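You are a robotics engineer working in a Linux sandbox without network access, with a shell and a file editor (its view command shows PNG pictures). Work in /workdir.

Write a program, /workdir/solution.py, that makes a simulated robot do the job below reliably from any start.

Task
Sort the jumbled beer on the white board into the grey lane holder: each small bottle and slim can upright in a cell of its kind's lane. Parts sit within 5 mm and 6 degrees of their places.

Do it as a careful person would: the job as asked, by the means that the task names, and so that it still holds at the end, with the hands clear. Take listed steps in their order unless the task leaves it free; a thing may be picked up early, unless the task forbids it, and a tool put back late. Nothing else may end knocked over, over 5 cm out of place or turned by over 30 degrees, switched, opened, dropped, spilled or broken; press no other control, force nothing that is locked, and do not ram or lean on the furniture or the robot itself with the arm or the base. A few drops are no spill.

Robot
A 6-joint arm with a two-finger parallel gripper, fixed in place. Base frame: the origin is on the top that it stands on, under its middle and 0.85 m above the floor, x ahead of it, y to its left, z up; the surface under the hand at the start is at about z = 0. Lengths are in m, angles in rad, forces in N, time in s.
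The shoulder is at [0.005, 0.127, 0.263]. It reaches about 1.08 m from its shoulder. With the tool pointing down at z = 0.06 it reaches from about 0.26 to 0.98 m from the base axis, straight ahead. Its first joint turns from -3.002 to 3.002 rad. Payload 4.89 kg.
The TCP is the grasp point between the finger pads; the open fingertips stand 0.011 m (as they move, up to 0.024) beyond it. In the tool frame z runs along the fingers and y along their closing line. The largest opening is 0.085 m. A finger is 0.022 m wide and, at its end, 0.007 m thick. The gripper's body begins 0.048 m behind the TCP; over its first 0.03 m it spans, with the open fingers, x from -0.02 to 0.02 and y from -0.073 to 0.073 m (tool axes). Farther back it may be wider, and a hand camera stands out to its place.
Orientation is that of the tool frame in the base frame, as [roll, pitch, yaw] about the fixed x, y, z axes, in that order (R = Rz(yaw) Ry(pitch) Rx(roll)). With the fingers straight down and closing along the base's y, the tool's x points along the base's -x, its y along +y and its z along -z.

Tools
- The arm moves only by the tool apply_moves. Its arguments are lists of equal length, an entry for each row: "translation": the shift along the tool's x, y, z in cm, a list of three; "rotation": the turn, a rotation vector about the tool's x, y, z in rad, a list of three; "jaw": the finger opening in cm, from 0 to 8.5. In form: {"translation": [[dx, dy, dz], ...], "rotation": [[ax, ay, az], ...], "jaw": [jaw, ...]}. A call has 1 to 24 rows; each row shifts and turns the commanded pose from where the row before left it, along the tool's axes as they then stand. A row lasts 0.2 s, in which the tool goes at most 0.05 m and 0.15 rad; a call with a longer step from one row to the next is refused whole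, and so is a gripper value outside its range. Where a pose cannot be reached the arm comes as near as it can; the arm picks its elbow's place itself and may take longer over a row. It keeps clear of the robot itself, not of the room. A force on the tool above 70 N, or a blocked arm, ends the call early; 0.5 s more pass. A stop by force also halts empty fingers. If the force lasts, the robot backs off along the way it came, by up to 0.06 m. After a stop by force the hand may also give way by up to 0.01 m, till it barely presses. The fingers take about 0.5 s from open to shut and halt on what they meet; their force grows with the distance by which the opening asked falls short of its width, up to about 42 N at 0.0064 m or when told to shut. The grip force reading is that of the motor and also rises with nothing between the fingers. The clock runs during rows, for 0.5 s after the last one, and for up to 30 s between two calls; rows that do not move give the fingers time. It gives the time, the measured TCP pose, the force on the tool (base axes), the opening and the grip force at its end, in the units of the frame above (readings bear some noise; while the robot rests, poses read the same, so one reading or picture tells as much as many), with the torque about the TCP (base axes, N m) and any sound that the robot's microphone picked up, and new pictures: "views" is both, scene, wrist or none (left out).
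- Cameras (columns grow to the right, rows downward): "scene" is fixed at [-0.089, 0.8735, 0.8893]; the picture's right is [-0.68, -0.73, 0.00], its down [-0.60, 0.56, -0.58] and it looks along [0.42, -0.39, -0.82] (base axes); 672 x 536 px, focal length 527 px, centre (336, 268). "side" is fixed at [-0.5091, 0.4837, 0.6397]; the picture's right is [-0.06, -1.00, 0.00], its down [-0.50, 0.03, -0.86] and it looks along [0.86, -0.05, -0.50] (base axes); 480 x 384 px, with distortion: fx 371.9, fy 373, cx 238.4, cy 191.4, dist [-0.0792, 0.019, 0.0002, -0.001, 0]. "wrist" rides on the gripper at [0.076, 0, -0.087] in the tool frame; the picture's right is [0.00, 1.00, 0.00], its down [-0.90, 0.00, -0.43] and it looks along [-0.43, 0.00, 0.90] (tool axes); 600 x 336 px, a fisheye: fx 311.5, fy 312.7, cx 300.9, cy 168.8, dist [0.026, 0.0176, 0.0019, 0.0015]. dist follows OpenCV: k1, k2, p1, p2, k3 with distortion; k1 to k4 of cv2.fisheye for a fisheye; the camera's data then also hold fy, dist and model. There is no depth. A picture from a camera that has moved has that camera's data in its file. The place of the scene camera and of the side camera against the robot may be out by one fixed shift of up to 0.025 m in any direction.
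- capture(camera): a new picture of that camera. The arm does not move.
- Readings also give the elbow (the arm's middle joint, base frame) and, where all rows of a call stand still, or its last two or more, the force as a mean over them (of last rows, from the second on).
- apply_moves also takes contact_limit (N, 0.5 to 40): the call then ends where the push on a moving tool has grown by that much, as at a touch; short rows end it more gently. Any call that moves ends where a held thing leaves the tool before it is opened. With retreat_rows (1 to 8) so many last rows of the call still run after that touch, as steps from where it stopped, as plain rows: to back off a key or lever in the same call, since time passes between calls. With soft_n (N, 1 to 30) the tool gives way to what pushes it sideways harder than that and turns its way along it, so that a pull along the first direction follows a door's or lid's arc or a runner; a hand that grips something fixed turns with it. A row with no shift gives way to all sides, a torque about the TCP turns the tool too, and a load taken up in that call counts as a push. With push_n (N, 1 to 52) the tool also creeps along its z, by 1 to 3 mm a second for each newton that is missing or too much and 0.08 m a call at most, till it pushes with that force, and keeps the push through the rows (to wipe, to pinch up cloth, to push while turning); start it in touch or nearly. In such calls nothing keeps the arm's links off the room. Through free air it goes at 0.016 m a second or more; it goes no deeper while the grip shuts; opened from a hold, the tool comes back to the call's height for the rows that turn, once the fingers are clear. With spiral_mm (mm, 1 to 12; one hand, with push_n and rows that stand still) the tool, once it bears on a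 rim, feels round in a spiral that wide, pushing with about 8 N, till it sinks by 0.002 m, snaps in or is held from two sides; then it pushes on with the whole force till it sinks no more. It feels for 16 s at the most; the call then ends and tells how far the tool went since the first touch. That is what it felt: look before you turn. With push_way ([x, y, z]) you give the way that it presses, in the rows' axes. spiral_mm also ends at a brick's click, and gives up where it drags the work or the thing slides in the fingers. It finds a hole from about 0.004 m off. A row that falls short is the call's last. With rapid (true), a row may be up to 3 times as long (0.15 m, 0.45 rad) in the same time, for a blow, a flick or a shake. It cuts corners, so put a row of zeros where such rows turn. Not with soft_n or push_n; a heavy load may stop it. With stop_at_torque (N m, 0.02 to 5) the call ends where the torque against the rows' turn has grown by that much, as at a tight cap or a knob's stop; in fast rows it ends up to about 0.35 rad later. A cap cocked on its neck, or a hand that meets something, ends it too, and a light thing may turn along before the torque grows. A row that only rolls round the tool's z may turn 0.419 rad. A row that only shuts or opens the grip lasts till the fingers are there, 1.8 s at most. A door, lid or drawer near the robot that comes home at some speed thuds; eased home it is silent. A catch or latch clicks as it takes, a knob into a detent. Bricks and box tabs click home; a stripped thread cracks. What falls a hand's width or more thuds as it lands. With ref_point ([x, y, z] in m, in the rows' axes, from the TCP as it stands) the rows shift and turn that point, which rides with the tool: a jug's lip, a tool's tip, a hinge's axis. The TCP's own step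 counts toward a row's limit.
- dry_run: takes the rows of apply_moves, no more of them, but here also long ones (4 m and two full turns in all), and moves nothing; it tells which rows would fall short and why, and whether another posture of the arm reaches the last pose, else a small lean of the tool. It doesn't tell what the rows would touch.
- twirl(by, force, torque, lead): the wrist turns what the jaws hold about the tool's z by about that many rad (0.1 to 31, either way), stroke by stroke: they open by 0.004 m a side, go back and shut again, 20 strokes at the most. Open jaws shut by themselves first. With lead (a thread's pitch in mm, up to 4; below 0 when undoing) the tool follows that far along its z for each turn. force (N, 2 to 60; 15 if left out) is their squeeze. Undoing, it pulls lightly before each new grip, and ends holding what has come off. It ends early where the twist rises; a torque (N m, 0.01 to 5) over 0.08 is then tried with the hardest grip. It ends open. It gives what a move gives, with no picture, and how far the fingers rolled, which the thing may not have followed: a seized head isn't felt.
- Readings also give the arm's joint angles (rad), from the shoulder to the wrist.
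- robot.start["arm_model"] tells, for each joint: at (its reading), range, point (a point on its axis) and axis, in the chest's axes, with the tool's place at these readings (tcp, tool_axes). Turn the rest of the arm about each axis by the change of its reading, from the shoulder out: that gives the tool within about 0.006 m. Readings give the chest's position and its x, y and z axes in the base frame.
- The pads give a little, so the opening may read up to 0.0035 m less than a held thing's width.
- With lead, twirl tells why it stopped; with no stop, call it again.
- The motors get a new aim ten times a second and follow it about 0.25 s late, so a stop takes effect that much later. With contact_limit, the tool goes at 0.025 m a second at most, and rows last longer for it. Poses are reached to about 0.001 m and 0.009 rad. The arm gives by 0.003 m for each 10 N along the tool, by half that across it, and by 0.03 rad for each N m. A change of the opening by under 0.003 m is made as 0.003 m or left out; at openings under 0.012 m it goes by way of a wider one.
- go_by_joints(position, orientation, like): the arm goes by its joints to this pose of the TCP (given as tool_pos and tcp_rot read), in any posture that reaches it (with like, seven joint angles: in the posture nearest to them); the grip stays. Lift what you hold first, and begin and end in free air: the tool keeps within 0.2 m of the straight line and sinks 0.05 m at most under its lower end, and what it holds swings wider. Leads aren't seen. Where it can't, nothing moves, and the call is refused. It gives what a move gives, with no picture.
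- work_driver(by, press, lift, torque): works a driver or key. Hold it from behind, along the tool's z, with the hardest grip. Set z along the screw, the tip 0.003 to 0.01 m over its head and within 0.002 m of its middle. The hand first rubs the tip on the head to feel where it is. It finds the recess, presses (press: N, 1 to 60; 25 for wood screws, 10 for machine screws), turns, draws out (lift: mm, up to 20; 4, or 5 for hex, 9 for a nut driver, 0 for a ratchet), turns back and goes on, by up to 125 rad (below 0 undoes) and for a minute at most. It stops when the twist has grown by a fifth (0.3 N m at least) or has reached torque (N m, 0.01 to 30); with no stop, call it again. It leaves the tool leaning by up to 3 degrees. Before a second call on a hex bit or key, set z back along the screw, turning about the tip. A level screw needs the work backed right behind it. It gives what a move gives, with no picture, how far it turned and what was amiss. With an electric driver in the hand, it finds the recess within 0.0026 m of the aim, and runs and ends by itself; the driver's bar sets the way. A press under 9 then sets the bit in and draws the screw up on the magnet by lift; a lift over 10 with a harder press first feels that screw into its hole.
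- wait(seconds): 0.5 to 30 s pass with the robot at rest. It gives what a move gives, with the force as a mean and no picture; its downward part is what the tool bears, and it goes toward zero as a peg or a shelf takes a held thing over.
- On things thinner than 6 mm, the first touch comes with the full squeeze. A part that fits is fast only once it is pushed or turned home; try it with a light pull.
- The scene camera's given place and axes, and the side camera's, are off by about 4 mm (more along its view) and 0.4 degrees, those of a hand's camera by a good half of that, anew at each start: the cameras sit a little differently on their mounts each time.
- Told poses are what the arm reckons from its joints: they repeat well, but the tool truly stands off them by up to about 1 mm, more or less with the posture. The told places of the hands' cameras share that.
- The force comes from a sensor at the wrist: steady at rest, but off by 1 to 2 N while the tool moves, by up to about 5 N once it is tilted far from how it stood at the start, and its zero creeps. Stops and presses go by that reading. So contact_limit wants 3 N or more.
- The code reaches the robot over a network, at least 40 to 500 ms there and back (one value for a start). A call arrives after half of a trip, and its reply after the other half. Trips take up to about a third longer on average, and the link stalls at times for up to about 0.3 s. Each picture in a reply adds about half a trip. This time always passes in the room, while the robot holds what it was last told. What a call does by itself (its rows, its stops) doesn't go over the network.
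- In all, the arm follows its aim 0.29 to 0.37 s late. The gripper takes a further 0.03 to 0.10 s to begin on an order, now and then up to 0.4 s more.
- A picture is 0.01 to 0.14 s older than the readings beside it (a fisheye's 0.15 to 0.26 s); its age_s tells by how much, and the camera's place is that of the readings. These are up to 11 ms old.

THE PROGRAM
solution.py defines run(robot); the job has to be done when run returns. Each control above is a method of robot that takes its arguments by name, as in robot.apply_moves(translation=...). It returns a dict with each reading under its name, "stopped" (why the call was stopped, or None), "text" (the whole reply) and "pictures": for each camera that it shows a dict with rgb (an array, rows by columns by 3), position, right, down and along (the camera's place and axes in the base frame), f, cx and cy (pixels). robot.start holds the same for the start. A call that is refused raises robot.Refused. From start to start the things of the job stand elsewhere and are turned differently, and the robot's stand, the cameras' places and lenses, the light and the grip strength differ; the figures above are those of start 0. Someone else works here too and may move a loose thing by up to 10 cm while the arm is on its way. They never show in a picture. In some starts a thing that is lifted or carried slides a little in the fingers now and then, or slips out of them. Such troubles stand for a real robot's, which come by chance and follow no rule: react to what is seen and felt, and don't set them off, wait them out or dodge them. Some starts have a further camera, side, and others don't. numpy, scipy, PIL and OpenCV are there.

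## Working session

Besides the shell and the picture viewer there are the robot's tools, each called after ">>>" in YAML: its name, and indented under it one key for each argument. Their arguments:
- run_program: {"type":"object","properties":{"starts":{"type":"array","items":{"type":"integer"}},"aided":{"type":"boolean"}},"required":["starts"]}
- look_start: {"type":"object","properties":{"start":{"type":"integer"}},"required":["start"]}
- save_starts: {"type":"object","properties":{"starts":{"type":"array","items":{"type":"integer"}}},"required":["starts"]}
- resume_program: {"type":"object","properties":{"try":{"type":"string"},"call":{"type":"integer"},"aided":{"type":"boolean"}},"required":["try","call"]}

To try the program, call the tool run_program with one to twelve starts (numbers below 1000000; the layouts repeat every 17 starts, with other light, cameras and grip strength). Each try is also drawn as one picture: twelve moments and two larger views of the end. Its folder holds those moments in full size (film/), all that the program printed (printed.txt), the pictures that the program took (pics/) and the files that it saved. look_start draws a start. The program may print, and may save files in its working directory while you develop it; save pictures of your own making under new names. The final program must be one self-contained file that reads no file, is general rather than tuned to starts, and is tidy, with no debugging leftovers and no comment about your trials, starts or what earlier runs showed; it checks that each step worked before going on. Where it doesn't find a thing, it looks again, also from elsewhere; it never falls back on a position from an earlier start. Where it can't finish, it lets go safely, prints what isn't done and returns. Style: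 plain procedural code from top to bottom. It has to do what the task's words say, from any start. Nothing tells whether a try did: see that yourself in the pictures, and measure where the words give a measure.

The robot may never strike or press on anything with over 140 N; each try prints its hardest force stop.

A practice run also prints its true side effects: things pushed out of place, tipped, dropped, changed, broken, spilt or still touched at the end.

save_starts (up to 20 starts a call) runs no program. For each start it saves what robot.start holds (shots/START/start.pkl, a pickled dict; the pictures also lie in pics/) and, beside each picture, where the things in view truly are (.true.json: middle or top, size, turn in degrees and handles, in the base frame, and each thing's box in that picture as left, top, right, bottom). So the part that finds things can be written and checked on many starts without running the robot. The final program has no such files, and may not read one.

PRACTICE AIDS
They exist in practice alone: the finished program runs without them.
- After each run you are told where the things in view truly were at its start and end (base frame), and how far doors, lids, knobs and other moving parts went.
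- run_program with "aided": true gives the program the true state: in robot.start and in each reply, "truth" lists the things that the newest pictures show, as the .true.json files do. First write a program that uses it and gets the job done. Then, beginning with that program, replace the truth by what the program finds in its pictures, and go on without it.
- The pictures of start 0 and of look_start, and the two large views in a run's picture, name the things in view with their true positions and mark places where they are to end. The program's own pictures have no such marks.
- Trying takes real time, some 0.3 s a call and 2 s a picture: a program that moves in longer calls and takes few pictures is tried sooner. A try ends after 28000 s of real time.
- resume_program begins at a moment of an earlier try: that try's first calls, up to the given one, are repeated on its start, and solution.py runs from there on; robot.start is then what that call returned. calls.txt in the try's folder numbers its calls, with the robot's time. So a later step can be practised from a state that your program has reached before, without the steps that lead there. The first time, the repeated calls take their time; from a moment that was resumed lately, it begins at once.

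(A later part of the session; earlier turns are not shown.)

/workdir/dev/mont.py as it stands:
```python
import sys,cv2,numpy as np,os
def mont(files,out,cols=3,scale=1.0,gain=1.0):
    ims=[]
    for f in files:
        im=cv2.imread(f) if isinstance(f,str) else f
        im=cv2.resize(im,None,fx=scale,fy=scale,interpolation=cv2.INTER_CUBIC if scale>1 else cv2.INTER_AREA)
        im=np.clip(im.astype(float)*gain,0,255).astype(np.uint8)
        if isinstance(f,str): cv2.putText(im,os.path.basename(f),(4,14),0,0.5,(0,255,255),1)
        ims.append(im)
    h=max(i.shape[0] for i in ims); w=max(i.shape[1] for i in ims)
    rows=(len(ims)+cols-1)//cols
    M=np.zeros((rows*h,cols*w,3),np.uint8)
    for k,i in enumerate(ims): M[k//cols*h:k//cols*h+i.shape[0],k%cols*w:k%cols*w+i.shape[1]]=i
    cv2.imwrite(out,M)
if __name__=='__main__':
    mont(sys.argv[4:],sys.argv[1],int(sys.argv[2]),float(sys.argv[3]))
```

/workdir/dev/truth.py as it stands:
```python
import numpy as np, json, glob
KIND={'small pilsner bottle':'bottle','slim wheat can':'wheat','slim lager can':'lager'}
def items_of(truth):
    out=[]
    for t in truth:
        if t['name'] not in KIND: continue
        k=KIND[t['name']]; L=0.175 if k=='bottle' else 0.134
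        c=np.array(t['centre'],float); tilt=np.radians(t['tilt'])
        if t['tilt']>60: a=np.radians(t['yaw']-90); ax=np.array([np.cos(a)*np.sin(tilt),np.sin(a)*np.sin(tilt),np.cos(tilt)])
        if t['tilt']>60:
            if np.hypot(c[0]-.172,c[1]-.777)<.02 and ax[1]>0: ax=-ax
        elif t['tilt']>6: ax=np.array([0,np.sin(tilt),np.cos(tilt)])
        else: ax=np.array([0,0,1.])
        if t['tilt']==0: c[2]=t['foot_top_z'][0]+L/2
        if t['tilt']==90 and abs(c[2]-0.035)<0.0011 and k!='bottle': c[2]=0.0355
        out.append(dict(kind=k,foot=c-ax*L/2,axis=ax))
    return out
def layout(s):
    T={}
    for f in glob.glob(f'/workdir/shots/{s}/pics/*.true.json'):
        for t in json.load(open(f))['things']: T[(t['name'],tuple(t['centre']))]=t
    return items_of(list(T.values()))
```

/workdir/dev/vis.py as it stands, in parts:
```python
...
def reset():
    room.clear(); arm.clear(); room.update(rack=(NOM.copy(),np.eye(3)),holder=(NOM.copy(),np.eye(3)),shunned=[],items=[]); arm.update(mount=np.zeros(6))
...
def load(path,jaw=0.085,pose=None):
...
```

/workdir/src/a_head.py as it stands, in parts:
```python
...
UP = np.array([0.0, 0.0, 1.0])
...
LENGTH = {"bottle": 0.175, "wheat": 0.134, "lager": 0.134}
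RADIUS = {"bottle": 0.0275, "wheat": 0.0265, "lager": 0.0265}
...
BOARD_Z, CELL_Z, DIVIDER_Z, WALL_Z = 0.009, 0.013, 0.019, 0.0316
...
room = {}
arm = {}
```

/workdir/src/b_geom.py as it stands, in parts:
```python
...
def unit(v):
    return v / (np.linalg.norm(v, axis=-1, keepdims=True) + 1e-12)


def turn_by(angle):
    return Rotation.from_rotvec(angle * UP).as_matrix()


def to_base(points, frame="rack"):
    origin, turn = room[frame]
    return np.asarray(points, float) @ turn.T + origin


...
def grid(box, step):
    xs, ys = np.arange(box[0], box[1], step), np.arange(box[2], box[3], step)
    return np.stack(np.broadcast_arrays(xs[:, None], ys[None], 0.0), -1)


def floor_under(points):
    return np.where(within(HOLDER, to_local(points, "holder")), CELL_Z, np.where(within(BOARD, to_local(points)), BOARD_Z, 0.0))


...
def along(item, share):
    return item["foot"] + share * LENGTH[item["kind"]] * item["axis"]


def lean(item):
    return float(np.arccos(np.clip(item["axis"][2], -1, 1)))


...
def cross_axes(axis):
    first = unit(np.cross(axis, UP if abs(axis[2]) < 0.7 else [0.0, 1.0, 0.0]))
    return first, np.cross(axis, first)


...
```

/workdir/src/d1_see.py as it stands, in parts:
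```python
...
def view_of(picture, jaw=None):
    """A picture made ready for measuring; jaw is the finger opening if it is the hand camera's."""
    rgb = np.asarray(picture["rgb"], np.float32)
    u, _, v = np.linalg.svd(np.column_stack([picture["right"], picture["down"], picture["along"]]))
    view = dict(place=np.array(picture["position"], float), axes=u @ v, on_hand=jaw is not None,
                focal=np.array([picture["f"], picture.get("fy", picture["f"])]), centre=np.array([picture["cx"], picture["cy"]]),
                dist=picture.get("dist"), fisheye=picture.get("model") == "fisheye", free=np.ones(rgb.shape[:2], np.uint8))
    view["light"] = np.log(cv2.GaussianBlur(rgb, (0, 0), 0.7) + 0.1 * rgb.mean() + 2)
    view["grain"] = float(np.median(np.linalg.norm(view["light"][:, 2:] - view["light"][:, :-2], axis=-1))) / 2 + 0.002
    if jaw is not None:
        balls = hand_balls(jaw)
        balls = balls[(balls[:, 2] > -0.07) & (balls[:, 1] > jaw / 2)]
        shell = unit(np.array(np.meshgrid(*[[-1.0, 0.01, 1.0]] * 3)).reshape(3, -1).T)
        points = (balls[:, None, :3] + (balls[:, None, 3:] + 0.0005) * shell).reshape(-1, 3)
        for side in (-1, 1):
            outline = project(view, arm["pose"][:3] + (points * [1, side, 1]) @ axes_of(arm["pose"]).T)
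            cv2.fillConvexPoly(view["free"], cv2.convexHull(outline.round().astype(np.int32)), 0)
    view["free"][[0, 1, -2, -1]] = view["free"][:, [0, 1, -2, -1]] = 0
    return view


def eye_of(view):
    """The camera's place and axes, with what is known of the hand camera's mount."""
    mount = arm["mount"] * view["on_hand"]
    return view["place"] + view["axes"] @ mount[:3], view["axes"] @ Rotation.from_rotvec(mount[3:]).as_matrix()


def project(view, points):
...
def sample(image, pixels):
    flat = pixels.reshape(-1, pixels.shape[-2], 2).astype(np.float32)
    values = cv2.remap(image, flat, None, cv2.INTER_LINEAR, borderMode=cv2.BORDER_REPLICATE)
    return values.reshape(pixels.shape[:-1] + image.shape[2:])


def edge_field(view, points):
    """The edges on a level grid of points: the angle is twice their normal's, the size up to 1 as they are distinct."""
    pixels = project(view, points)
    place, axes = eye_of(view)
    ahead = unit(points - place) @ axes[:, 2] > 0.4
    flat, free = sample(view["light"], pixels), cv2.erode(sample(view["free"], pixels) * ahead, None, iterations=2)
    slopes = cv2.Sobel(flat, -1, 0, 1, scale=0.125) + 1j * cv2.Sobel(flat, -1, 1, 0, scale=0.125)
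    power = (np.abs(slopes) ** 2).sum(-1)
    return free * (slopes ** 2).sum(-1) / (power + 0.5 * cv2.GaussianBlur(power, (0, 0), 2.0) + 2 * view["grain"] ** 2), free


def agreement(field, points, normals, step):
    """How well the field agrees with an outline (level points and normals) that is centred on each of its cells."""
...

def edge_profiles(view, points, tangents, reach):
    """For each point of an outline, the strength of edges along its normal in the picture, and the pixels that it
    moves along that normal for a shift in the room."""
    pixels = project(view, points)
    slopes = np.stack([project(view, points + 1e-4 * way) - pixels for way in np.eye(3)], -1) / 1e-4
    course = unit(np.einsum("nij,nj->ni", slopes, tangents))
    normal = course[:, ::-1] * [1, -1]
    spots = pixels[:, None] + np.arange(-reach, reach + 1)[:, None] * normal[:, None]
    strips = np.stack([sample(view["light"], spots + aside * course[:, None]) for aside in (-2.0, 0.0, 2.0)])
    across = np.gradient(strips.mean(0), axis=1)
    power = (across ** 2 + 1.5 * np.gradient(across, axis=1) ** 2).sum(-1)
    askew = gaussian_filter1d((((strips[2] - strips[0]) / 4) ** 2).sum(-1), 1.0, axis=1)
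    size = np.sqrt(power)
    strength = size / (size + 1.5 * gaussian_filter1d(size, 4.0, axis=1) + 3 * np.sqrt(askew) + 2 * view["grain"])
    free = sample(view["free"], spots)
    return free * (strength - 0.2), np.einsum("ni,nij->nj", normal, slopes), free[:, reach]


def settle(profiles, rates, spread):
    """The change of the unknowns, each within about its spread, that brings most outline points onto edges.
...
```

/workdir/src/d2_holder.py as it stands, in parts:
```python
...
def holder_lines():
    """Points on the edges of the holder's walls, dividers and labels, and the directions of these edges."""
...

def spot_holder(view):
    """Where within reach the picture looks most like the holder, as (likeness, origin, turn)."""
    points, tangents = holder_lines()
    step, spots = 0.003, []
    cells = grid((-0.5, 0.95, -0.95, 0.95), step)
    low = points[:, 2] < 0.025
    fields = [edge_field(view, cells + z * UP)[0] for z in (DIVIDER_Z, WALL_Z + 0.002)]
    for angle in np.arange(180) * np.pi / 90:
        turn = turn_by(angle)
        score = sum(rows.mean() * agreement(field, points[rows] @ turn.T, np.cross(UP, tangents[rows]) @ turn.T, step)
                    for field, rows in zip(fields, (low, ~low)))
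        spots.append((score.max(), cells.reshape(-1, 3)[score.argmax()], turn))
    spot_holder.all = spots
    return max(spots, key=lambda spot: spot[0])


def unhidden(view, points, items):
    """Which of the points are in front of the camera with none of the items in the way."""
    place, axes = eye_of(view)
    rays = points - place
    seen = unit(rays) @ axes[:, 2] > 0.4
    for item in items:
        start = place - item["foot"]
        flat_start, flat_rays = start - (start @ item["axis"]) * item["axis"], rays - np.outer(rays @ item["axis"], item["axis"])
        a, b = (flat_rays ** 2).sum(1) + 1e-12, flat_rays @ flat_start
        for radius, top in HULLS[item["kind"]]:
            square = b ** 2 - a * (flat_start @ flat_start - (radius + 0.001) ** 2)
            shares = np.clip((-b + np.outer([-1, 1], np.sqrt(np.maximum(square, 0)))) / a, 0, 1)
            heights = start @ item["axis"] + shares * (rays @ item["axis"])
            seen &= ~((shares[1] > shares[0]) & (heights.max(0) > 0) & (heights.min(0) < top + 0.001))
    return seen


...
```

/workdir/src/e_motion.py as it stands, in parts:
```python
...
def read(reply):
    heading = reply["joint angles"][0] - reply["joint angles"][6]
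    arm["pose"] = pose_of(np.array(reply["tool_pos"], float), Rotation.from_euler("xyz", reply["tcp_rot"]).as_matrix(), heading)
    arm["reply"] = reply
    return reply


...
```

View /tmp/m.png

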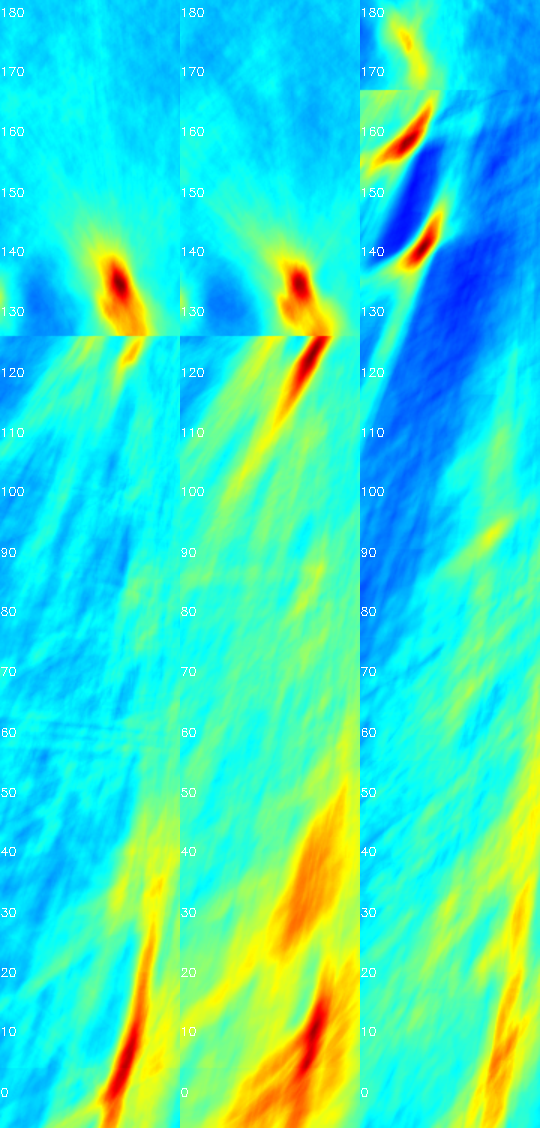

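```bash
cd /workdir && python3 - <<'EOF'
s=open('/workdir/src/d2_holder.py').read()
a=s.index('def spot_holder'); b=s.index('def unhidden')
s=s[:a]+'''def spot_holder(view):
    """Where within reach the picture looks most like the holder with its labels to the robot, as (likeness, origin, turn)."""
    points, tangents = holder_lines()
    step, spots = 0.003, []
    cells = grid((-0.5, 0.95, -0.95, 0.95), step)
    low = points[:, 2] < 0.025
    fields = [edge_field(view, cells + z * UP)[0] for z in (DIVIDER_Z, WALL_Z)]
    for angle in np.arange(120) * np.pi / 60:
        turn = turn_by(angle)
        score = sum(rows.mean() * agreement(field, points[rows] @ turn.T, np.cross(UP, tangents[rows]) @ turn.T, step)
                    for field, rows in zip(fields, (low, ~low))) * (cells @ turn[:, 0] > 0)
        spots.append((score.max(), cells.reshape(-1, 3)[score.argmax()], turn))
    return max(spots, key=lambda spot: spot[0])


'''+s[b:]
open('/workdir/src/d2_holder.py','w').write(s)
EOF
cat > src/d3_items.py <<'EOF'
# ---------------------------------------------------------------- finding the items

# Rings that show as edges (radius, height, how far the surface there faces up) and the side's profile (radius, height).
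CAN_RINGS = [(0.0247, 0.134, 0.3), (0.0267, 0.123, 0.0), (0.0265, 0.009, 0.0), (0.0238, 0.0, -0.3)]
BOTTLE_RINGS = [(0.0138, 0.173, 0.3), (0.0125, 0.1585, 0.1), (0.0153, 0.141, 0.2), (0.0273, 0.0935, 0.0), (0.027, 0.003, 0.0)]
CAN_SIDE = [(0.0265, 0.012), (0.0265, 0.122)]
BOTTLE_SIDE = [(0.0275, 0.008), (0.0275, 0.1), (0.025, 0.115), (0.02, 0.128), (0.0153, 0.141), (0.0125, 0.1585)]


def outline(item, eye):
    """Points on the edges that the item shows to a camera at eye, and the directions of these edges."""
    rings, side = (BOTTLE_RINGS, BOTTLE_SIDE) if item["kind"] == "bottle" else (CAN_RINGS, CAN_SIDE)
    foot, axis = item["foot"], item["axis"]
    level = (eye - foot) @ axis
    out = eye - foot - level * axis + 1e-9
    near, aside = unit(out), unit(np.cross(axis, out))
    points, tangents = [], []
    for index, (radius, height, tilt) in enumerate(rings):
        angles = np.linspace(0, 2 * np.pi, 36, endpoint=False)
        spokes = np.outer(np.cos(angles), near) + np.outer(np.sin(angles), aside)
        ring = foot + height * axis + radius * spokes
        looks = unit(eye - ring)
        whole = looks @ axis * {0: 1, len(rings) - 1: -1}.get(index, 0) > 0.15
        rows = whole | ((looks * (spokes + tilt * axis)).sum(1) > 0.15)
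        points.append(ring[rows])
        tangents.append(np.cross(axis, spokes[rows]))
    radii, heights = np.transpose(side)
    steps = np.arange(heights[0], heights[-1], 0.005)
    radius = np.interp(steps, heights, radii)
    slope = np.gradient(radius, steps)
    cosine = (radius + slope * (level - steps)) / np.linalg.norm(out)
    rows = np.abs(cosine) < 0.9
    for sign in (-1, 1):
        spokes = np.outer(cosine[rows], near) + np.outer(sign * np.sqrt(1 - cosine[rows] ** 2), aside)
        points.append(foot + np.outer(steps[rows], axis) + radius[rows, None] * spokes)
        tangents.append(unit(axis + slope[rows, None] * spokes))
    return np.concatenate(points), np.concatenate(tangents)


def item_edges(item, views, others, reach):
    """The edge profiles across the item's visible outline in the views, with their rates for shifts and for turns about its foot."""
    profiles, rates = [np.zeros((0, 2 * reach + 1))], [np.zeros((0, 6))]
    others = [other for other in others if np.linalg.norm(along(other, 0.5) - along(item, 0.5)) < 0.25]
    for view in views:
        points, tangents = outline(item, eye_of(view)[0])
        rows = unhidden(view, points, others)
        rows &= sample(view["free"], project(view, points)) > 0
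        if rows.sum() > 8:
            profile, rate, _ = edge_profiles(view, points[rows], tangents[rows], reach)
            profiles.append(profile)
            rates.append(np.hstack([rate, np.cross(points[rows] - item["foot"], rate)]))
    return np.concatenate(profiles), np.concatenate(rates)


def likeness(item, views, others):
    """How well the item's outline lies on edges, and how many of its points are in view."""
    profiles = item_edges(item, views, others, 10)[0]
    return float(profiles[:, 9:12].max(1).sum() / (len(profiles) + 15)), len(profiles)


def fit_item(item, views, others, moves, rounds=(1.0, 0.35)):
    """The item moved onto the edges in the views, by a mix of the moves (rows of a shift and a turn about its foot)."""
    for share in rounds:
        profiles, rates = item_edges(item, views, others, 30)
        if len(profiles) < 20:
            break
        change = settle(profiles, rates @ moves.T, np.full(len(moves), share)) @ moves
        item = dict(item, foot=item["foot"] + change[:3], axis=Rotation.from_rotvec(change[3:]).apply(item["axis"]))
    return item


def turns_about(item, share, ways):
    """The moves that turn the item by these rotation vectors about a point on its axis."""
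    return [[*np.cross(way, item["foot"] - along(item, share)), *way] for way in ways]


def slides(item, shift):
    """The moves of an item that rests on the floor."""
    return np.array([[shift, 0, 0, 0, 0, 0], [0, shift, 0, 0, 0, 0]] + turns_about(item, 0.5, [12 * shift * UP] * (lean(item) > 0.8)))


def free_moves(item, shift, turn):
    return np.array(list(shift * np.eye(6)[:3]) + turns_about(item, 0.5 if lean(item) > 0.8 else 0.95, turn * np.array(cross_axes(item["axis"]))))


def colours(item, views, others, heights, radius):
    """Log colours (view by view, height by height, all round) on the item's side; NaN where that is out of sight."""
    first, second = cross_axes(item["axis"])
    angles = np.arange(16) * np.pi / 8
    spokes = np.tile(np.outer(np.cos(angles), first) + np.outer(np.sin(angles), second), (len(heights), 1))
    points = item["foot"] + np.outer(np.repeat(heights, 16), item["axis"]) + radius * spokes
    values = []
    for view in views:
        pixels = project(view, points)
        seen = unhidden(view, points, others) & ((unit(eye_of(view)[0] - points) * spokes).sum(1) > 0.3) & (sample(view["free"], pixels) > 0)
        values.append(np.where(seen[:, None], sample(view["light"], pixels) - view["grey"], np.nan))
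    return np.reshape(values, (len(views), len(heights), 16, 3))


def typical(values, otherwise=0.0):
    values = values[np.isfinite(values)]
    return float(np.median(values)) if len(values) > 3 else otherwise


def greenness(item, views, others):
    return typical(colours(item, views, others, np.linspace(0.05, 0.115, 8), 0.0265) @ [-0.5, 1, -0.5])


def stripe(item, views, others):
    """How strongly a warm stripe shows near the can's foot."""
    warmth = colours(item, views, others, np.linspace(0.02, 0.055, 15), 0.0265) @ [1, 0, -1]
    return typical(warmth.max(1) - np.median(warmth, axis=1))


def flipped(item):
    return dict(item, foot=along(item, 1.0), axis=-item["axis"])


def proposals(views, box):
    """Rough items wherever the views, laid over each other at the right height, show their outlines."""
    step, found = 0.002, []
    cells = to_base(grid(box, step))
    floor = floor_under(cells)
    bed = np.where(floor == CELL_Z, WALL_Z, floor)
    shapes = [(kind, floor, LENGTH[kind], [UP]) for kind in ("wheat", "bottle")]
    shapes += [(kind, bed, RADIUS[kind], [turn_by(angle)[:, 0] for angle in np.arange(count) * np.pi / 24]) for kind, count in (("wheat", 24), ("bottle", 48))]
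    for kind, base, height, axes in shapes:
        points = cells + (base + height)[..., None] * UP
        total, weights = 0, 0.05
        for view in views:
            field, free = edge_field(view, points)
            weight = free * np.abs(unit(eye_of(view)[0] - points)[..., 2]) ** 12
            total, weights = total + weight * field, weights + weight
        shapes = [dict(kind=kind, axis=axis, foot=-axis * LENGTH[kind] * (0.5 + 0.5 * axis[2])) for axis in axes]
        scores = []
        for shape in shapes:
            edge, tangents = outline(shape, (0.3 - height) * UP)
            scores.append(agreement(total / weights, edge, unit(np.cross(UP, tangents)), step))
        best, which = np.max(scores, 0), np.argmax(scores, 0)
        peaks = np.argwhere((best == maximum_filter(best, 9)) & (best > 0.1))
        for peak in sorted(map(tuple, peaks), key=lambda peak: -best[peak])[:24]:
            found.append(dict(shapes[which[peak]], foot=points[peak] + shapes[which[peak]]["foot"], rough=float(best[peak])))
    return found
EOF
python3 - <<'EOF'
s=open('/workdir/src/d1_see.py').read()
s=s.replace('''    view["grain"] =''','''    view["grey"] = np.median((view["light"] - view["light"][..., 1:2]).reshape(-1, 3), axis=0) + np.median(view["light"][..., 1])
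    view["grain"] =''')
open('/workdir/src/d1_see.py','w').write(s)
EOF
cat >> dev/vis.py <<'EOF'
def survey_data(n):
    reset(); M=pickle.load(open('/workdir/dev/mounts.pkl','rb'))[n]; arm['mount'],room['holder']=M; room['rack']=M[1]
    return [load(f) for f in sorted(glob.glob(f'/workdir/runs/007_start{n}/pics/*wrist.png'))[1:]],layout(n)
def same(a,b):
    return (a['kind']=='bottle')==(b['kind']=='bottle') and abs(a['axis']@b['axis'])>.9 and np.linalg.norm(along(a,.5)-along(b,.5))<.02
EOF
cat > /tmp/t.py <<'EOF'
exec(open('/workdir/dev/vis.py').read())
for n in map(int,sys.argv[1:]):
    vs,T=survey_data(n); vs=vs[:8]; t=time.time()
    P=proposals(vs,(-0.2,0.38,-0.44,0.44)); t=time.time()-t
    print('start',n,len(P),round(t,1))
    for k,up in (('wheat',1),('bottle',1),('wheat',0),('bottle',0)):
        print('  ',k,up,' '.join(('*' if any(same(p,i) for i in T) else '')+'%d'%(p['rough']*100) for p in P if p['kind']==k and p['axis'][2]==up), '/',sum((i['kind']=='bottle')==(k=='bottle') and round(i['axis'][2])==up for i in T))
EOF
python3 /tmp/t.py 0 3 4 7 8 11
```

```text
start 0 96 2.6
   wheat 1 *57 *56 *55 *55 *52 *47 37 37 36 36 36 35 35 34 34 34 34 34 33 33 32 32 32 32 / 6
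   bottle 1 *38 36 34 34 34 34 *33 33 32 32 *31 31 31 31 31 31 29 29 29 28 28 28 *28 28 / 4
   wheat 0 46 45 44 44 43 42 42 41 41 41 40 39 39 39 39 39 38 38 37 37 *37 37 37 36 / 6
   bottle 0 36 33 31 31 30 29 29 29 29 29 28 28 28 28 28 28 28 28 28 28 27 27 27 27 / 0
start 3 96 2.2
   wheat 1 *47 *46 *42 *39 *39 *38 38 35 34 34 34 33 33 33 32 32 31 31 30 30 30 30 29 29 / 6
   bottle 1 38 36 *35 *34 33 32 32 31 31 *30 30 29 29 29 *28 28 27 27 27 27 27 26 26 25 / 4
   wheat 0 44 42 41 41 40 40 39 39 39 38 38 38 37 36 36 36 36 36 *36 36 36 36 *36 35 / 6
   bottle 0 34 29 29 28 28 27 27 27 27 26 26 26 26 26 26 26 25 25 25 25 25 25 25 25 / 0
start 4 96 2.3
   wheat 1 *52 *49 *46 *46 *44 *42 36 34 34 34 34 33 32 32 31 31 31 30 30 30 30 29 29 29 / 6
   bottle 1 36 *33 33 32 31 31 31 *30 *30 30 29 29 28 28 28 27 *27 27 27 27 27 26 26 26 / 4
   wheat 0 44 44 43 43 42 42 41 41 41 40 40 40 39 39 39 38 37 37 37 37 36 36 36 35 / 6
   bottle 0 34 28 28 27 27 27 26 26 26 26 26 26 26 25 25 25 25 25 25 25 24 24 24 24 / 0
start 7 96 2.5
   wheat 1 *56 *53 *49 *49 *46 *43 38 37 36 35 35 34 33 33 33 33 32 32 32 31 31 31 31 30 / 6
   bottle 1 36 *33 33 33 *33 *33 32 31 31 31 31 29 29 28 *28 28 27 26 26 26 26 26 25 25 / 4
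   wheat 0 41 39 39 38 37 37 37 37 36 36 36 *36 36 36 35 35 35 35 34 34 34 34 34 34 / 6
   bottle 0 33 30 29 28 28 28 27 27 27 26 26 26 26 26 25 25 25 25 25 25 24 24 24 24 / 0
start 8 96 2.2
   wheat 1 *51 *49 *48 *45 *42 36 *36 35 34 33 33 32 31 30 30 29 29 28 28 28 28 27 27 27 / 6
   bottle 1 *34 34 32 30 30 30 30 29 *29 28 *28 *28 28 27 27 26 26 25 25 24 24 24 24 24 / 4
   wheat 0 50 42 40 40 39 39 37 37 37 37 37 37 37 37 36 36 36 36 *35 35 34 34 34 34 / 6
   bottle 0 35 29 29 28 27 27 27 27 27 27 26 26 26 26 25 25 25 25 25 25 25 25 24 24 / 0
start 11 96 2.4
   wheat 1 *54 *51 *49 *48 *45 *45 37 37 37 36 34 34 34 34 33 33 33 32 32 32 31 31 30 30 / 6
   bottle 1 36 36 35 33 32 31 30 *30 *29 *29 29 29 28 28 28 28 28 27 27 27 26 26 26 *25 / 4
   wheat 0 45 44 41 39 39 39 38 38 38 37 37 37 36 36 36 36 *36 36 35 35 35 35 35 34 / 6
   bottle 0 32 29 29 28 28 27 26 26 26 26 26 25 25 25 25 25 25 24 24 24 24 24 24 24 / 0
```

```bash
cd /workdir && cat > /tmp/t.py <<'EOF'
exec(open('/workdir/dev/vis.py').read())
ims=[]
for n in (8,):
    vs,T=survey_data(n); vs=vs[:8]
    cells=to_base(grid((-0.2,0.38,-0.44,0.44),0.002)); floor=floor_under(cells)
    for h in (0.0265,0.134,0.175):
        points=cells+(floor+h)[...,None]*UP
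        total,weights,col=0,0.05,0
        for view in vs:
            field,free=edge_field(view,points); weight=free*np.abs(unit(eye_of(view)[0]-points)[...,2])**12
            total,weights=total+weight*field,weights+weight; col=col+weight[...,None]*sample(view['rgb'][:,:,::-1].astype(np.float32),project(view,points))
        F=total/weights
        hsv=np.stack([(np.angle(F)%(2*np.pi))/2/np.pi*180,255+0*F.real,np.clip(np.abs(F)*330,0,255)],-1).astype(np.uint8)
        ims+= [np.clip(col/weights[...,None]*1.6,0,255).astype(np.uint8),cv2.cvtColor(hsv,cv2.COLOR_HSV2BGR)]
mont(ims,'/tmp/m.png',2,1.5)
EOF
python3 /tmp/t.py
```

```text
(no output)
```

View /tmp/m.png

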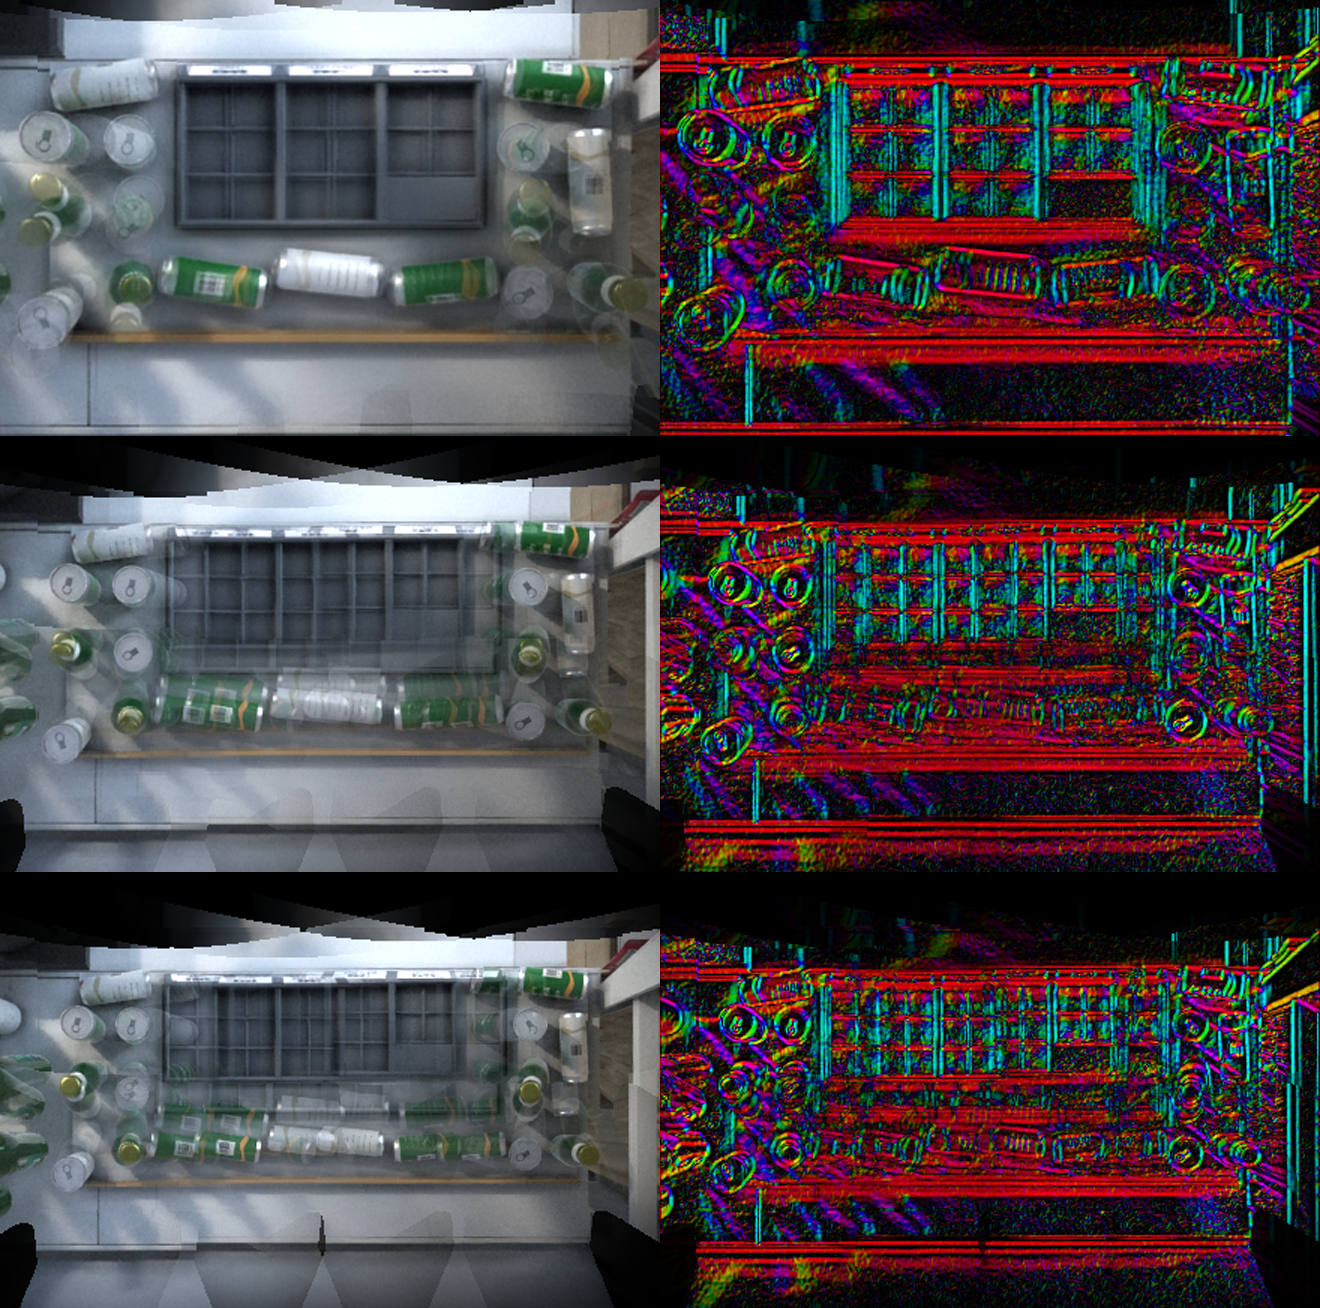

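```bash
cd /workdir && python3 - <<'EOF'
s=open('/workdir/src/d1_see.py').read()
a=s.index('def edge_field'); b=s.index('def edge_profiles')
s=s[:a]+'''def edge_field(view, points, mix=None):
    """The edges on a level grid of points as complex numbers, of a size up to 1, and where the grid is in view.
    With a mix of colours they point to where there is more of it; without one their angle is twice their normal's."""
    pixels = project(view, points)
    place, axes = eye_of(view)
    ahead = unit(points - place) @ axes[:, 2] > 0.4
    flat, free = sample(view["light"], pixels), cv2.erode(sample(view["free"], pixels) * ahead, None, iterations=2)
    slopes = cv2.Sobel(flat, -1, 0, 1, scale=0.125) + 1j * cv2.Sobel(flat, -1, 1, 0, scale=0.125)
    if mix is not None:
        return free * (slopes @ mix) / (np.abs(slopes @ mix) + 0.05), free
    power = (np.abs(slopes) ** 2).sum(-1)
    return free * (slopes ** 2).sum(-1) / (power + 0.5 * cv2.GaussianBlur(power, (0, 0), 2.0) + 2 * view["grain"] ** 2), free


def agreement(field, points, edges, step):
    """How well the field agrees with the edges at these points (both complex) when they are centred on each of its cells."""
    cells = np.round(np.column_stack([points.real, points.imag]) / step).astype(int)
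    half = np.abs(cells).max(0)
    kernel = np.zeros(2 * half + 1, complex)
    np.add.at(kernel, tuple((cells + half).T), edges / len(points))
    return sum(cv2.filter2D(part(field).astype(np.float32), -1, part(kernel), borderType=cv2.BORDER_CONSTANT) for part in (np.real, np.imag))


'''+s[b:]
open('/workdir/src/d1_see.py','w').write(s)
s=open('/workdir/src/d2_holder.py').read()
s=s.replace('''        turn = turn_by(angle)
        score = sum(rows.mean() * agreement(field, points[rows] @ turn.T, np.cross(UP, tangents[rows]) @ turn.T, step)
                    for field, rows in zip(fields, (low, ~low))) * (cells @ turn[:, 0] > 0)
''','''        turn = turn_by(angle)
        flat, edges = points @ turn.T @ [1, 1j, 0], -(tangents @ turn.T @ [1, 1j, 0]) ** 2
        score = sum(rows.mean() * agreement(field, flat[rows], edges[rows], step) for field, rows in zip(fields, (low, ~low)))
        score *= cells @ turn[:, 0] > 0
''')
open('/workdir/src/d2_holder.py','w').write(s)
s=open('/workdir/src/d3_items.py').read()
a=s.index('def proposals')
s=s[:a]+'''def outline_peaks(views, points, mix, outlines, count):
    """The points of a level grid (with the outline's number) on which one of the outlines fits the overlaid views best."""
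    total, weights = 0, 0.05
    for view in views:
        field, free = edge_field(view, points, mix)
        weight = free * np.abs(unit(eye_of(view)[0] - points)[..., 2]) ** 12
        total, weights = total + weight * field, weights + weight
    scores = [agreement(total / weights, flat, edges, 0.002) for flat, edges in outlines]
    best, which = np.max(scores, 0), np.argmax(scores, 0)
    peaks = map(tuple, np.argwhere((best == maximum_filter(best, 13)) & (best > 0.1)))
    return [(points[peak], which[peak], float(best[peak])) for peak in sorted(peaks, key=lambda peak: -best[peak])[:count]]


def proposals(views, box):
    """Rough items wherever the views, laid over each other at the right height, show a top or a lying body."""
    cells = to_base(grid(box, 0.002))
    floor = floor_under(cells)[..., None] * UP
    bed = np.where(floor == CELL_Z, WALL_Z, floor) + 0.027 * UP
    spokes = np.exp(2j * np.pi * np.arange(64) / 64)
    turns = np.exp(1j * np.pi * np.arange(24) / 24)
    side, end = np.linspace(-0.055, 0.055, 28) + 0.0265j, np.linspace(-0.022j, 0.022j, 16) + 0.061
    border, inward = np.concatenate([side, end, -side, -end]), np.repeat([-1j, -1, 1j, 1], [28, 16, 28, 16])
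    boxes = [(turn * border, turn * inward) for turn in turns]
    found = []
    for kind, mix, ring, count in (("wheat", None, (0.0247 * spokes, spokes ** 2), 22), ("bottle", GOLD, (0.0145 * spokes, -spokes), 8)):
        for top, _, rough in outline_peaks(views, cells + floor + (LENGTH[kind] - 0.002) * UP, mix, [ring], count):
            found.append(dict(kind=kind, foot=top - (LENGTH[kind] - 0.002) * UP, axis=UP, rough=rough))
    for kind, mix in (("wheat", BRIGHT), ("lager", GREEN)):
        for middle, turn, rough in outline_peaks(views, cells + bed, mix, boxes, 12):
            axis = np.array([turns[turn].real, turns[turn].imag, 0.0])
            found.append(dict(kind=kind, foot=middle - 0.066 * axis, axis=axis, rough=rough))
    return found
'''
s=s.replace('''

def outline(item''','''BRIGHT, GREEN, GOLD = np.array([[0.5, 0.0, 0.5], [-1.0, 2.0, -1.0], [1.0, 0.0, -1.0]])


def outline(item''',1)
open('/workdir/src/d3_items.py','w').write(s)
EOF
cat > /tmp/t.py <<'EOF'
exec(open('/workdir/dev/vis.py').read())
for n in map(int,sys.argv[1:]):
    vs,T=survey_data(n); vs=vs[:8]; t=time.time()
    P=proposals(vs,(-0.2,0.38,-0.44,0.44)); t=time.time()-t
    print('start',n,end=' ')
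    for k,up in (('wheat',1),('bottle',1),('wheat',0),('lager',0)):
        print(' |',k[0],' '.join([('*' if any(same(p,i) and (up or i['kind']==k) for i in T) else '')+'%d'%(p['rough']*100) for p in P if p['kind']==k and p['axis'][2]==up][:9]),end='')
    print()
EOF
python3 /tmp/t.py 0 1 2 3 4 5 6 7 8 9 10 11
```

```text
start 0  | w *63 *62 *58 *56 *56 *43 37 35 34 | b *77 *73 *72 *67 29 26 26 25 | w *61 *46 45 *44 44 43 *43 43 42 | l *58 *55 *53 35 33 32 32 26 24
start 1  | w *58 *54 *52 *48 *46 *44 38 38 37 | b *75 *74 *69 *67 29 27 26 25 | w *59 46 46 46 *46 45 43 43 42 | l *60 *54 *54 37 35 33 32 23 23
start 2  | w *48 *48 *44 *44 *43 *43 37 35 34 | b *78 *74 *73 *72 31 27 26 26 | w *59 46 *45 *43 42 42 41 40 *40 | l *59 *54 *53 36 34 31 25 25 24
start 3  | w *47 *46 *46 *46 *46 *44 38 37 36 | b *76 *73 *66 *63 32 29 28 26 | w *54 *44 43 43 43 40 40 *40 40 | l *58 *54 *54 39 33 33 32 24 24
start 4  | w *53 *52 *52 *50 *49 *48 37 37 37 | b *74 *74 *70 *70 28 27 26 25 | w *58 45 *45 44 44 44 44 43 43 | l *59 *54 *53 36 34 32 31 25 23
start 5  | w *55 *49 *47 *46 *43 *38 37 37 36 | b *75 *74 *73 *70 27 27 25 25 | w *56 47 46 44 44 *43 43 43 43 | l *61 *54 *54 37 34 33 31 23 23
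start 6  | w *50 *48 *44 *44 *41 *39 37 37 37 | b *73 *70 *69 *67 32 31 29 27 | w *56 48 47 45 *44 43 *43 41 41 | l *58 *56 *53 36 35 34 33 24 23
start 7  | w *64 *55 *53 *52 *48 *39 35 34 34 | b *73 *69 *65 *65 32 27 26 24 | w *51 47 *46 *45 43 43 *42 *42 42 | l *61 *54 *52 43 33 31 25 25 24
start 8  | w *59 *52 *49 *48 *47 *42 38 36 36 | b *75 *74 *71 *70 33 27 27 26 | w *56 47 45 45 *44 43 *42 42 41 | l *58 *54 *54 36 34 33 31 28 26
start 9  | w *58 *51 *48 *47 *46 *39 35 34 34 | b *75 *74 *71 *68 26 25 24 24 | w *57 45 45 *44 42 *42 *41 41 40 | l *57 *52 *50 35 33 31 23 23 23
start 10  | w *60 *59 *51 *51 *49 *45 35 35 34 | b *76 *74 *70 *60 24 24 24 24 | w *56 *46 45 44 44 *43 42 41 *41 | l *54 *52 *51 32 31 30 26 24 23
start 11  | w *62 *54 *52 *49 *49 *47 37 34 34 | b *74 *72 *67 *60 28 25 24 24 | w *56 *45 *44 43 42 42 41 41 40 | l *59 *51 *51 37 33 33 32 23 23
```

```bash
cd /workdir && python3 - <<'EOF'
s=open('/workdir/src/d3_items.py').read()
s=s.replace('''    scores = [agreement(total / weights, flat, edges, 0.002) for flat, edges in outlines]
    best, which = np.max(scores, 0), np.argmax(scores, 0)
''','''    scores = []
    for outline_parts in outlines:
        parts = [agreement(total / weights, flat, edges, 0.002) for flat, edges in outline_parts]
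        scores.append(np.mean(parts, 0) + np.min(parts, 0))
    best, which = np.max(scores, 0), np.argmax(scores, 0)
''')
a=s.index('    spokes = np.exp(2j'); b=s.index('    for kind, mix in (("wheat", BRIGHT)')
s=s[:a]+'''    arcs = np.exp(2j * np.pi * np.arange(64) / 64).reshape(2, 8, 4).transpose(1, 0, 2).reshape(4, 16)
    turns = np.exp(1j * np.pi * np.arange(24) / 24)
    side, end = np.linspace(-0.052, 0.052, 27) + 0.0265j, np.linspace(-0.02j, 0.02j, 15) + 0.062
    boxes = [[(turn * side, -1j * turn), (-turn * side, 1j * turn), (turn * end, -turn), (-turn * end, turn)] for turn in turns]
    rim, cap = [(0.0247 * arc, arc ** 2) for arc in arcs], [(0.0145 * arc, -arc) for arc in arcs]
    found = []
    for kind, mix, ring, count in (("wheat", None, rim, 22), ("bottle", GOLD, cap, 8)):
        for top, _, rough in outline_peaks(views, cells + floor + (LENGTH[kind] - 0.002) * UP, mix, [ring], count):
            found.append(dict(kind=kind, foot=top - (LENGTH[kind] - 0.002) * UP, axis=UP, rough=rough))
'''+s[b:]
s=s.replace("np.exp(2j * np.pi * np.arange(64) / 64).reshape(2, 8, 4).transpose(1, 0, 2).reshape(4, 16)","np.exp(2j * np.pi * np.arange(72) / 72).reshape(ARCS, -1)").replace("BRIGHT, GREEN, GOLD =","ARCS=8\nBRIGHT, GREEN, GOLD =")
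open('/workdir/src/d3_items.py','w').write(s)
EOF
python3 /tmp/t.py 0 1 2 3 4 5 6 7 8 9 10 11
```

```text
start 0  | w *108 *102 *100 *96 *91 *66 63 61 61 | b *150 *141 *139 *119 36 34 31 30 | w 83 *75 75 73 73 72 *69 65 65 | l *97 *89 *77 56 41 35 34 34 34
start 1  | w *97 *93 *87 *76 74 *69 67 67 *64 | b *148 *144 *129 *128 37 33 32 30 | w *94 76 69 67 65 64 *63 63 63 | l *98 *76 *74 56 38 34 34 34 33
start 2  | w *80 *71 *69 *67 *65 64 60 56 56 | b *153 *144 *140 *138 38 38 37 34 | w *78 77 76 73 69 *68 67 64 63 | l *96 *82 *78 58 42 42 39 38 37
start 3  | w *73 *70 *69 *68 65 65 *64 *62 58 | b *151 *140 *130 *124 49 34 32 32 | w 72 69 *68 67 *65 62 62 61 61 | l *95 *80 *79 63 37 35 35 35 34
start 4  | w *87 *84 *79 *79 *72 *71 68 66 66 | b *146 *145 *133 *128 31 30 30 27 | w *86 71 66 *65 65 63 61 61 60 | l *95 *74 *71 53 39 39 33 33 33
start 5  | w *97 *77 *74 *71 67 *65 65 64 64 | b *146 *143 *143 *128 35 31 31 30 | w 81 77 *69 67 65 65 64 *64 61 | l *96 *82 *79 54 38 37 37 35 33
start 6  | w *83 *75 68 *68 67 *65 63 62 *60 | b *142 *137 *126 *124 43 43 33 30 | w 81 *78 *74 74 70 70 66 64 63 | l *98 *87 *74 55 41 34 34 33 33
start 7  | w *112 *98 *85 *75 *73 62 61 61 58 | b *139 *130 *128 *127 45 35 33 27 | w 74 73 *73 72 *71 70 70 68 62 | l *97 *85 *69 40 40 39 37 36 36
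start 8  | w *96 *92 *83 *81 *70 69 *61 60 60 | b *148 *145 *137 *132 34 34 34 31 | w 77 74 67 67 66 64 *63 *62 62 | l *98 *87 *72 60 41 38 37 37 36
start 9  | w *91 *79 *70 *69 *69 *64 61 60 59 | b *149 *144 *134 *131 40 33 33 31 | w 72 67 66 64 64 64 64 *61 61 | l *94 *71 *70 56 40 37 35 34 34
start 10  | w *106 *89 *83 *78 *77 *73 61 59 58 | b *150 *145 *130 *116 35 35 34 28 | w 72 72 70 66 66 65 *64 64 63 | l *89 *79 *73 50 41 39 33 33 32
start 11  | w *106 *87 *82 *81 *81 *74 62 60 60 | b *148 *140 *123 *116 39 30 27 27 | w *74 68 67 67 *65 65 65 64 60 | l *88 *88 *76 57 38 37 35 33 33
```

```bash
cd /workdir && cat > /tmp/t2.py <<'EOF'
exec(open('/workdir/dev/vis.py').read())
ims=[]
for n in (2,5,9,10):
    vs,T=survey_data(n); vs=vs[:8]
    cells=to_base(grid((-0.2,0.3,-0.44,0.44),0.002)); floor=floor_under(cells)
    points=cells+(floor+0.045)[...,None]*UP
    weights,col=0.01,0
    for view in vs:
        field,free=edge_field(view,points); weight=free*np.abs(unit(eye_of(view)[0]-points)[...,2])**12
        weights=weights+weight; col=col+weight[...,None]*(sample(view['light'],project(view,points))-view['grey'])
    C=col/weights[...,None]
    ims+=[np.clip(np.exp(C[...,::-1])*100,0,255).astype(np.uint8),cv2.applyColorMap(np.clip(C@GOLD*300+90,0,255).astype(np.uint8),cv2.COLORMAP_JET)]
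mont(ims,'/tmp/m.png',2,1.4)
EOF
python3 /tmp/t2.py
```

```text
(no output)
```

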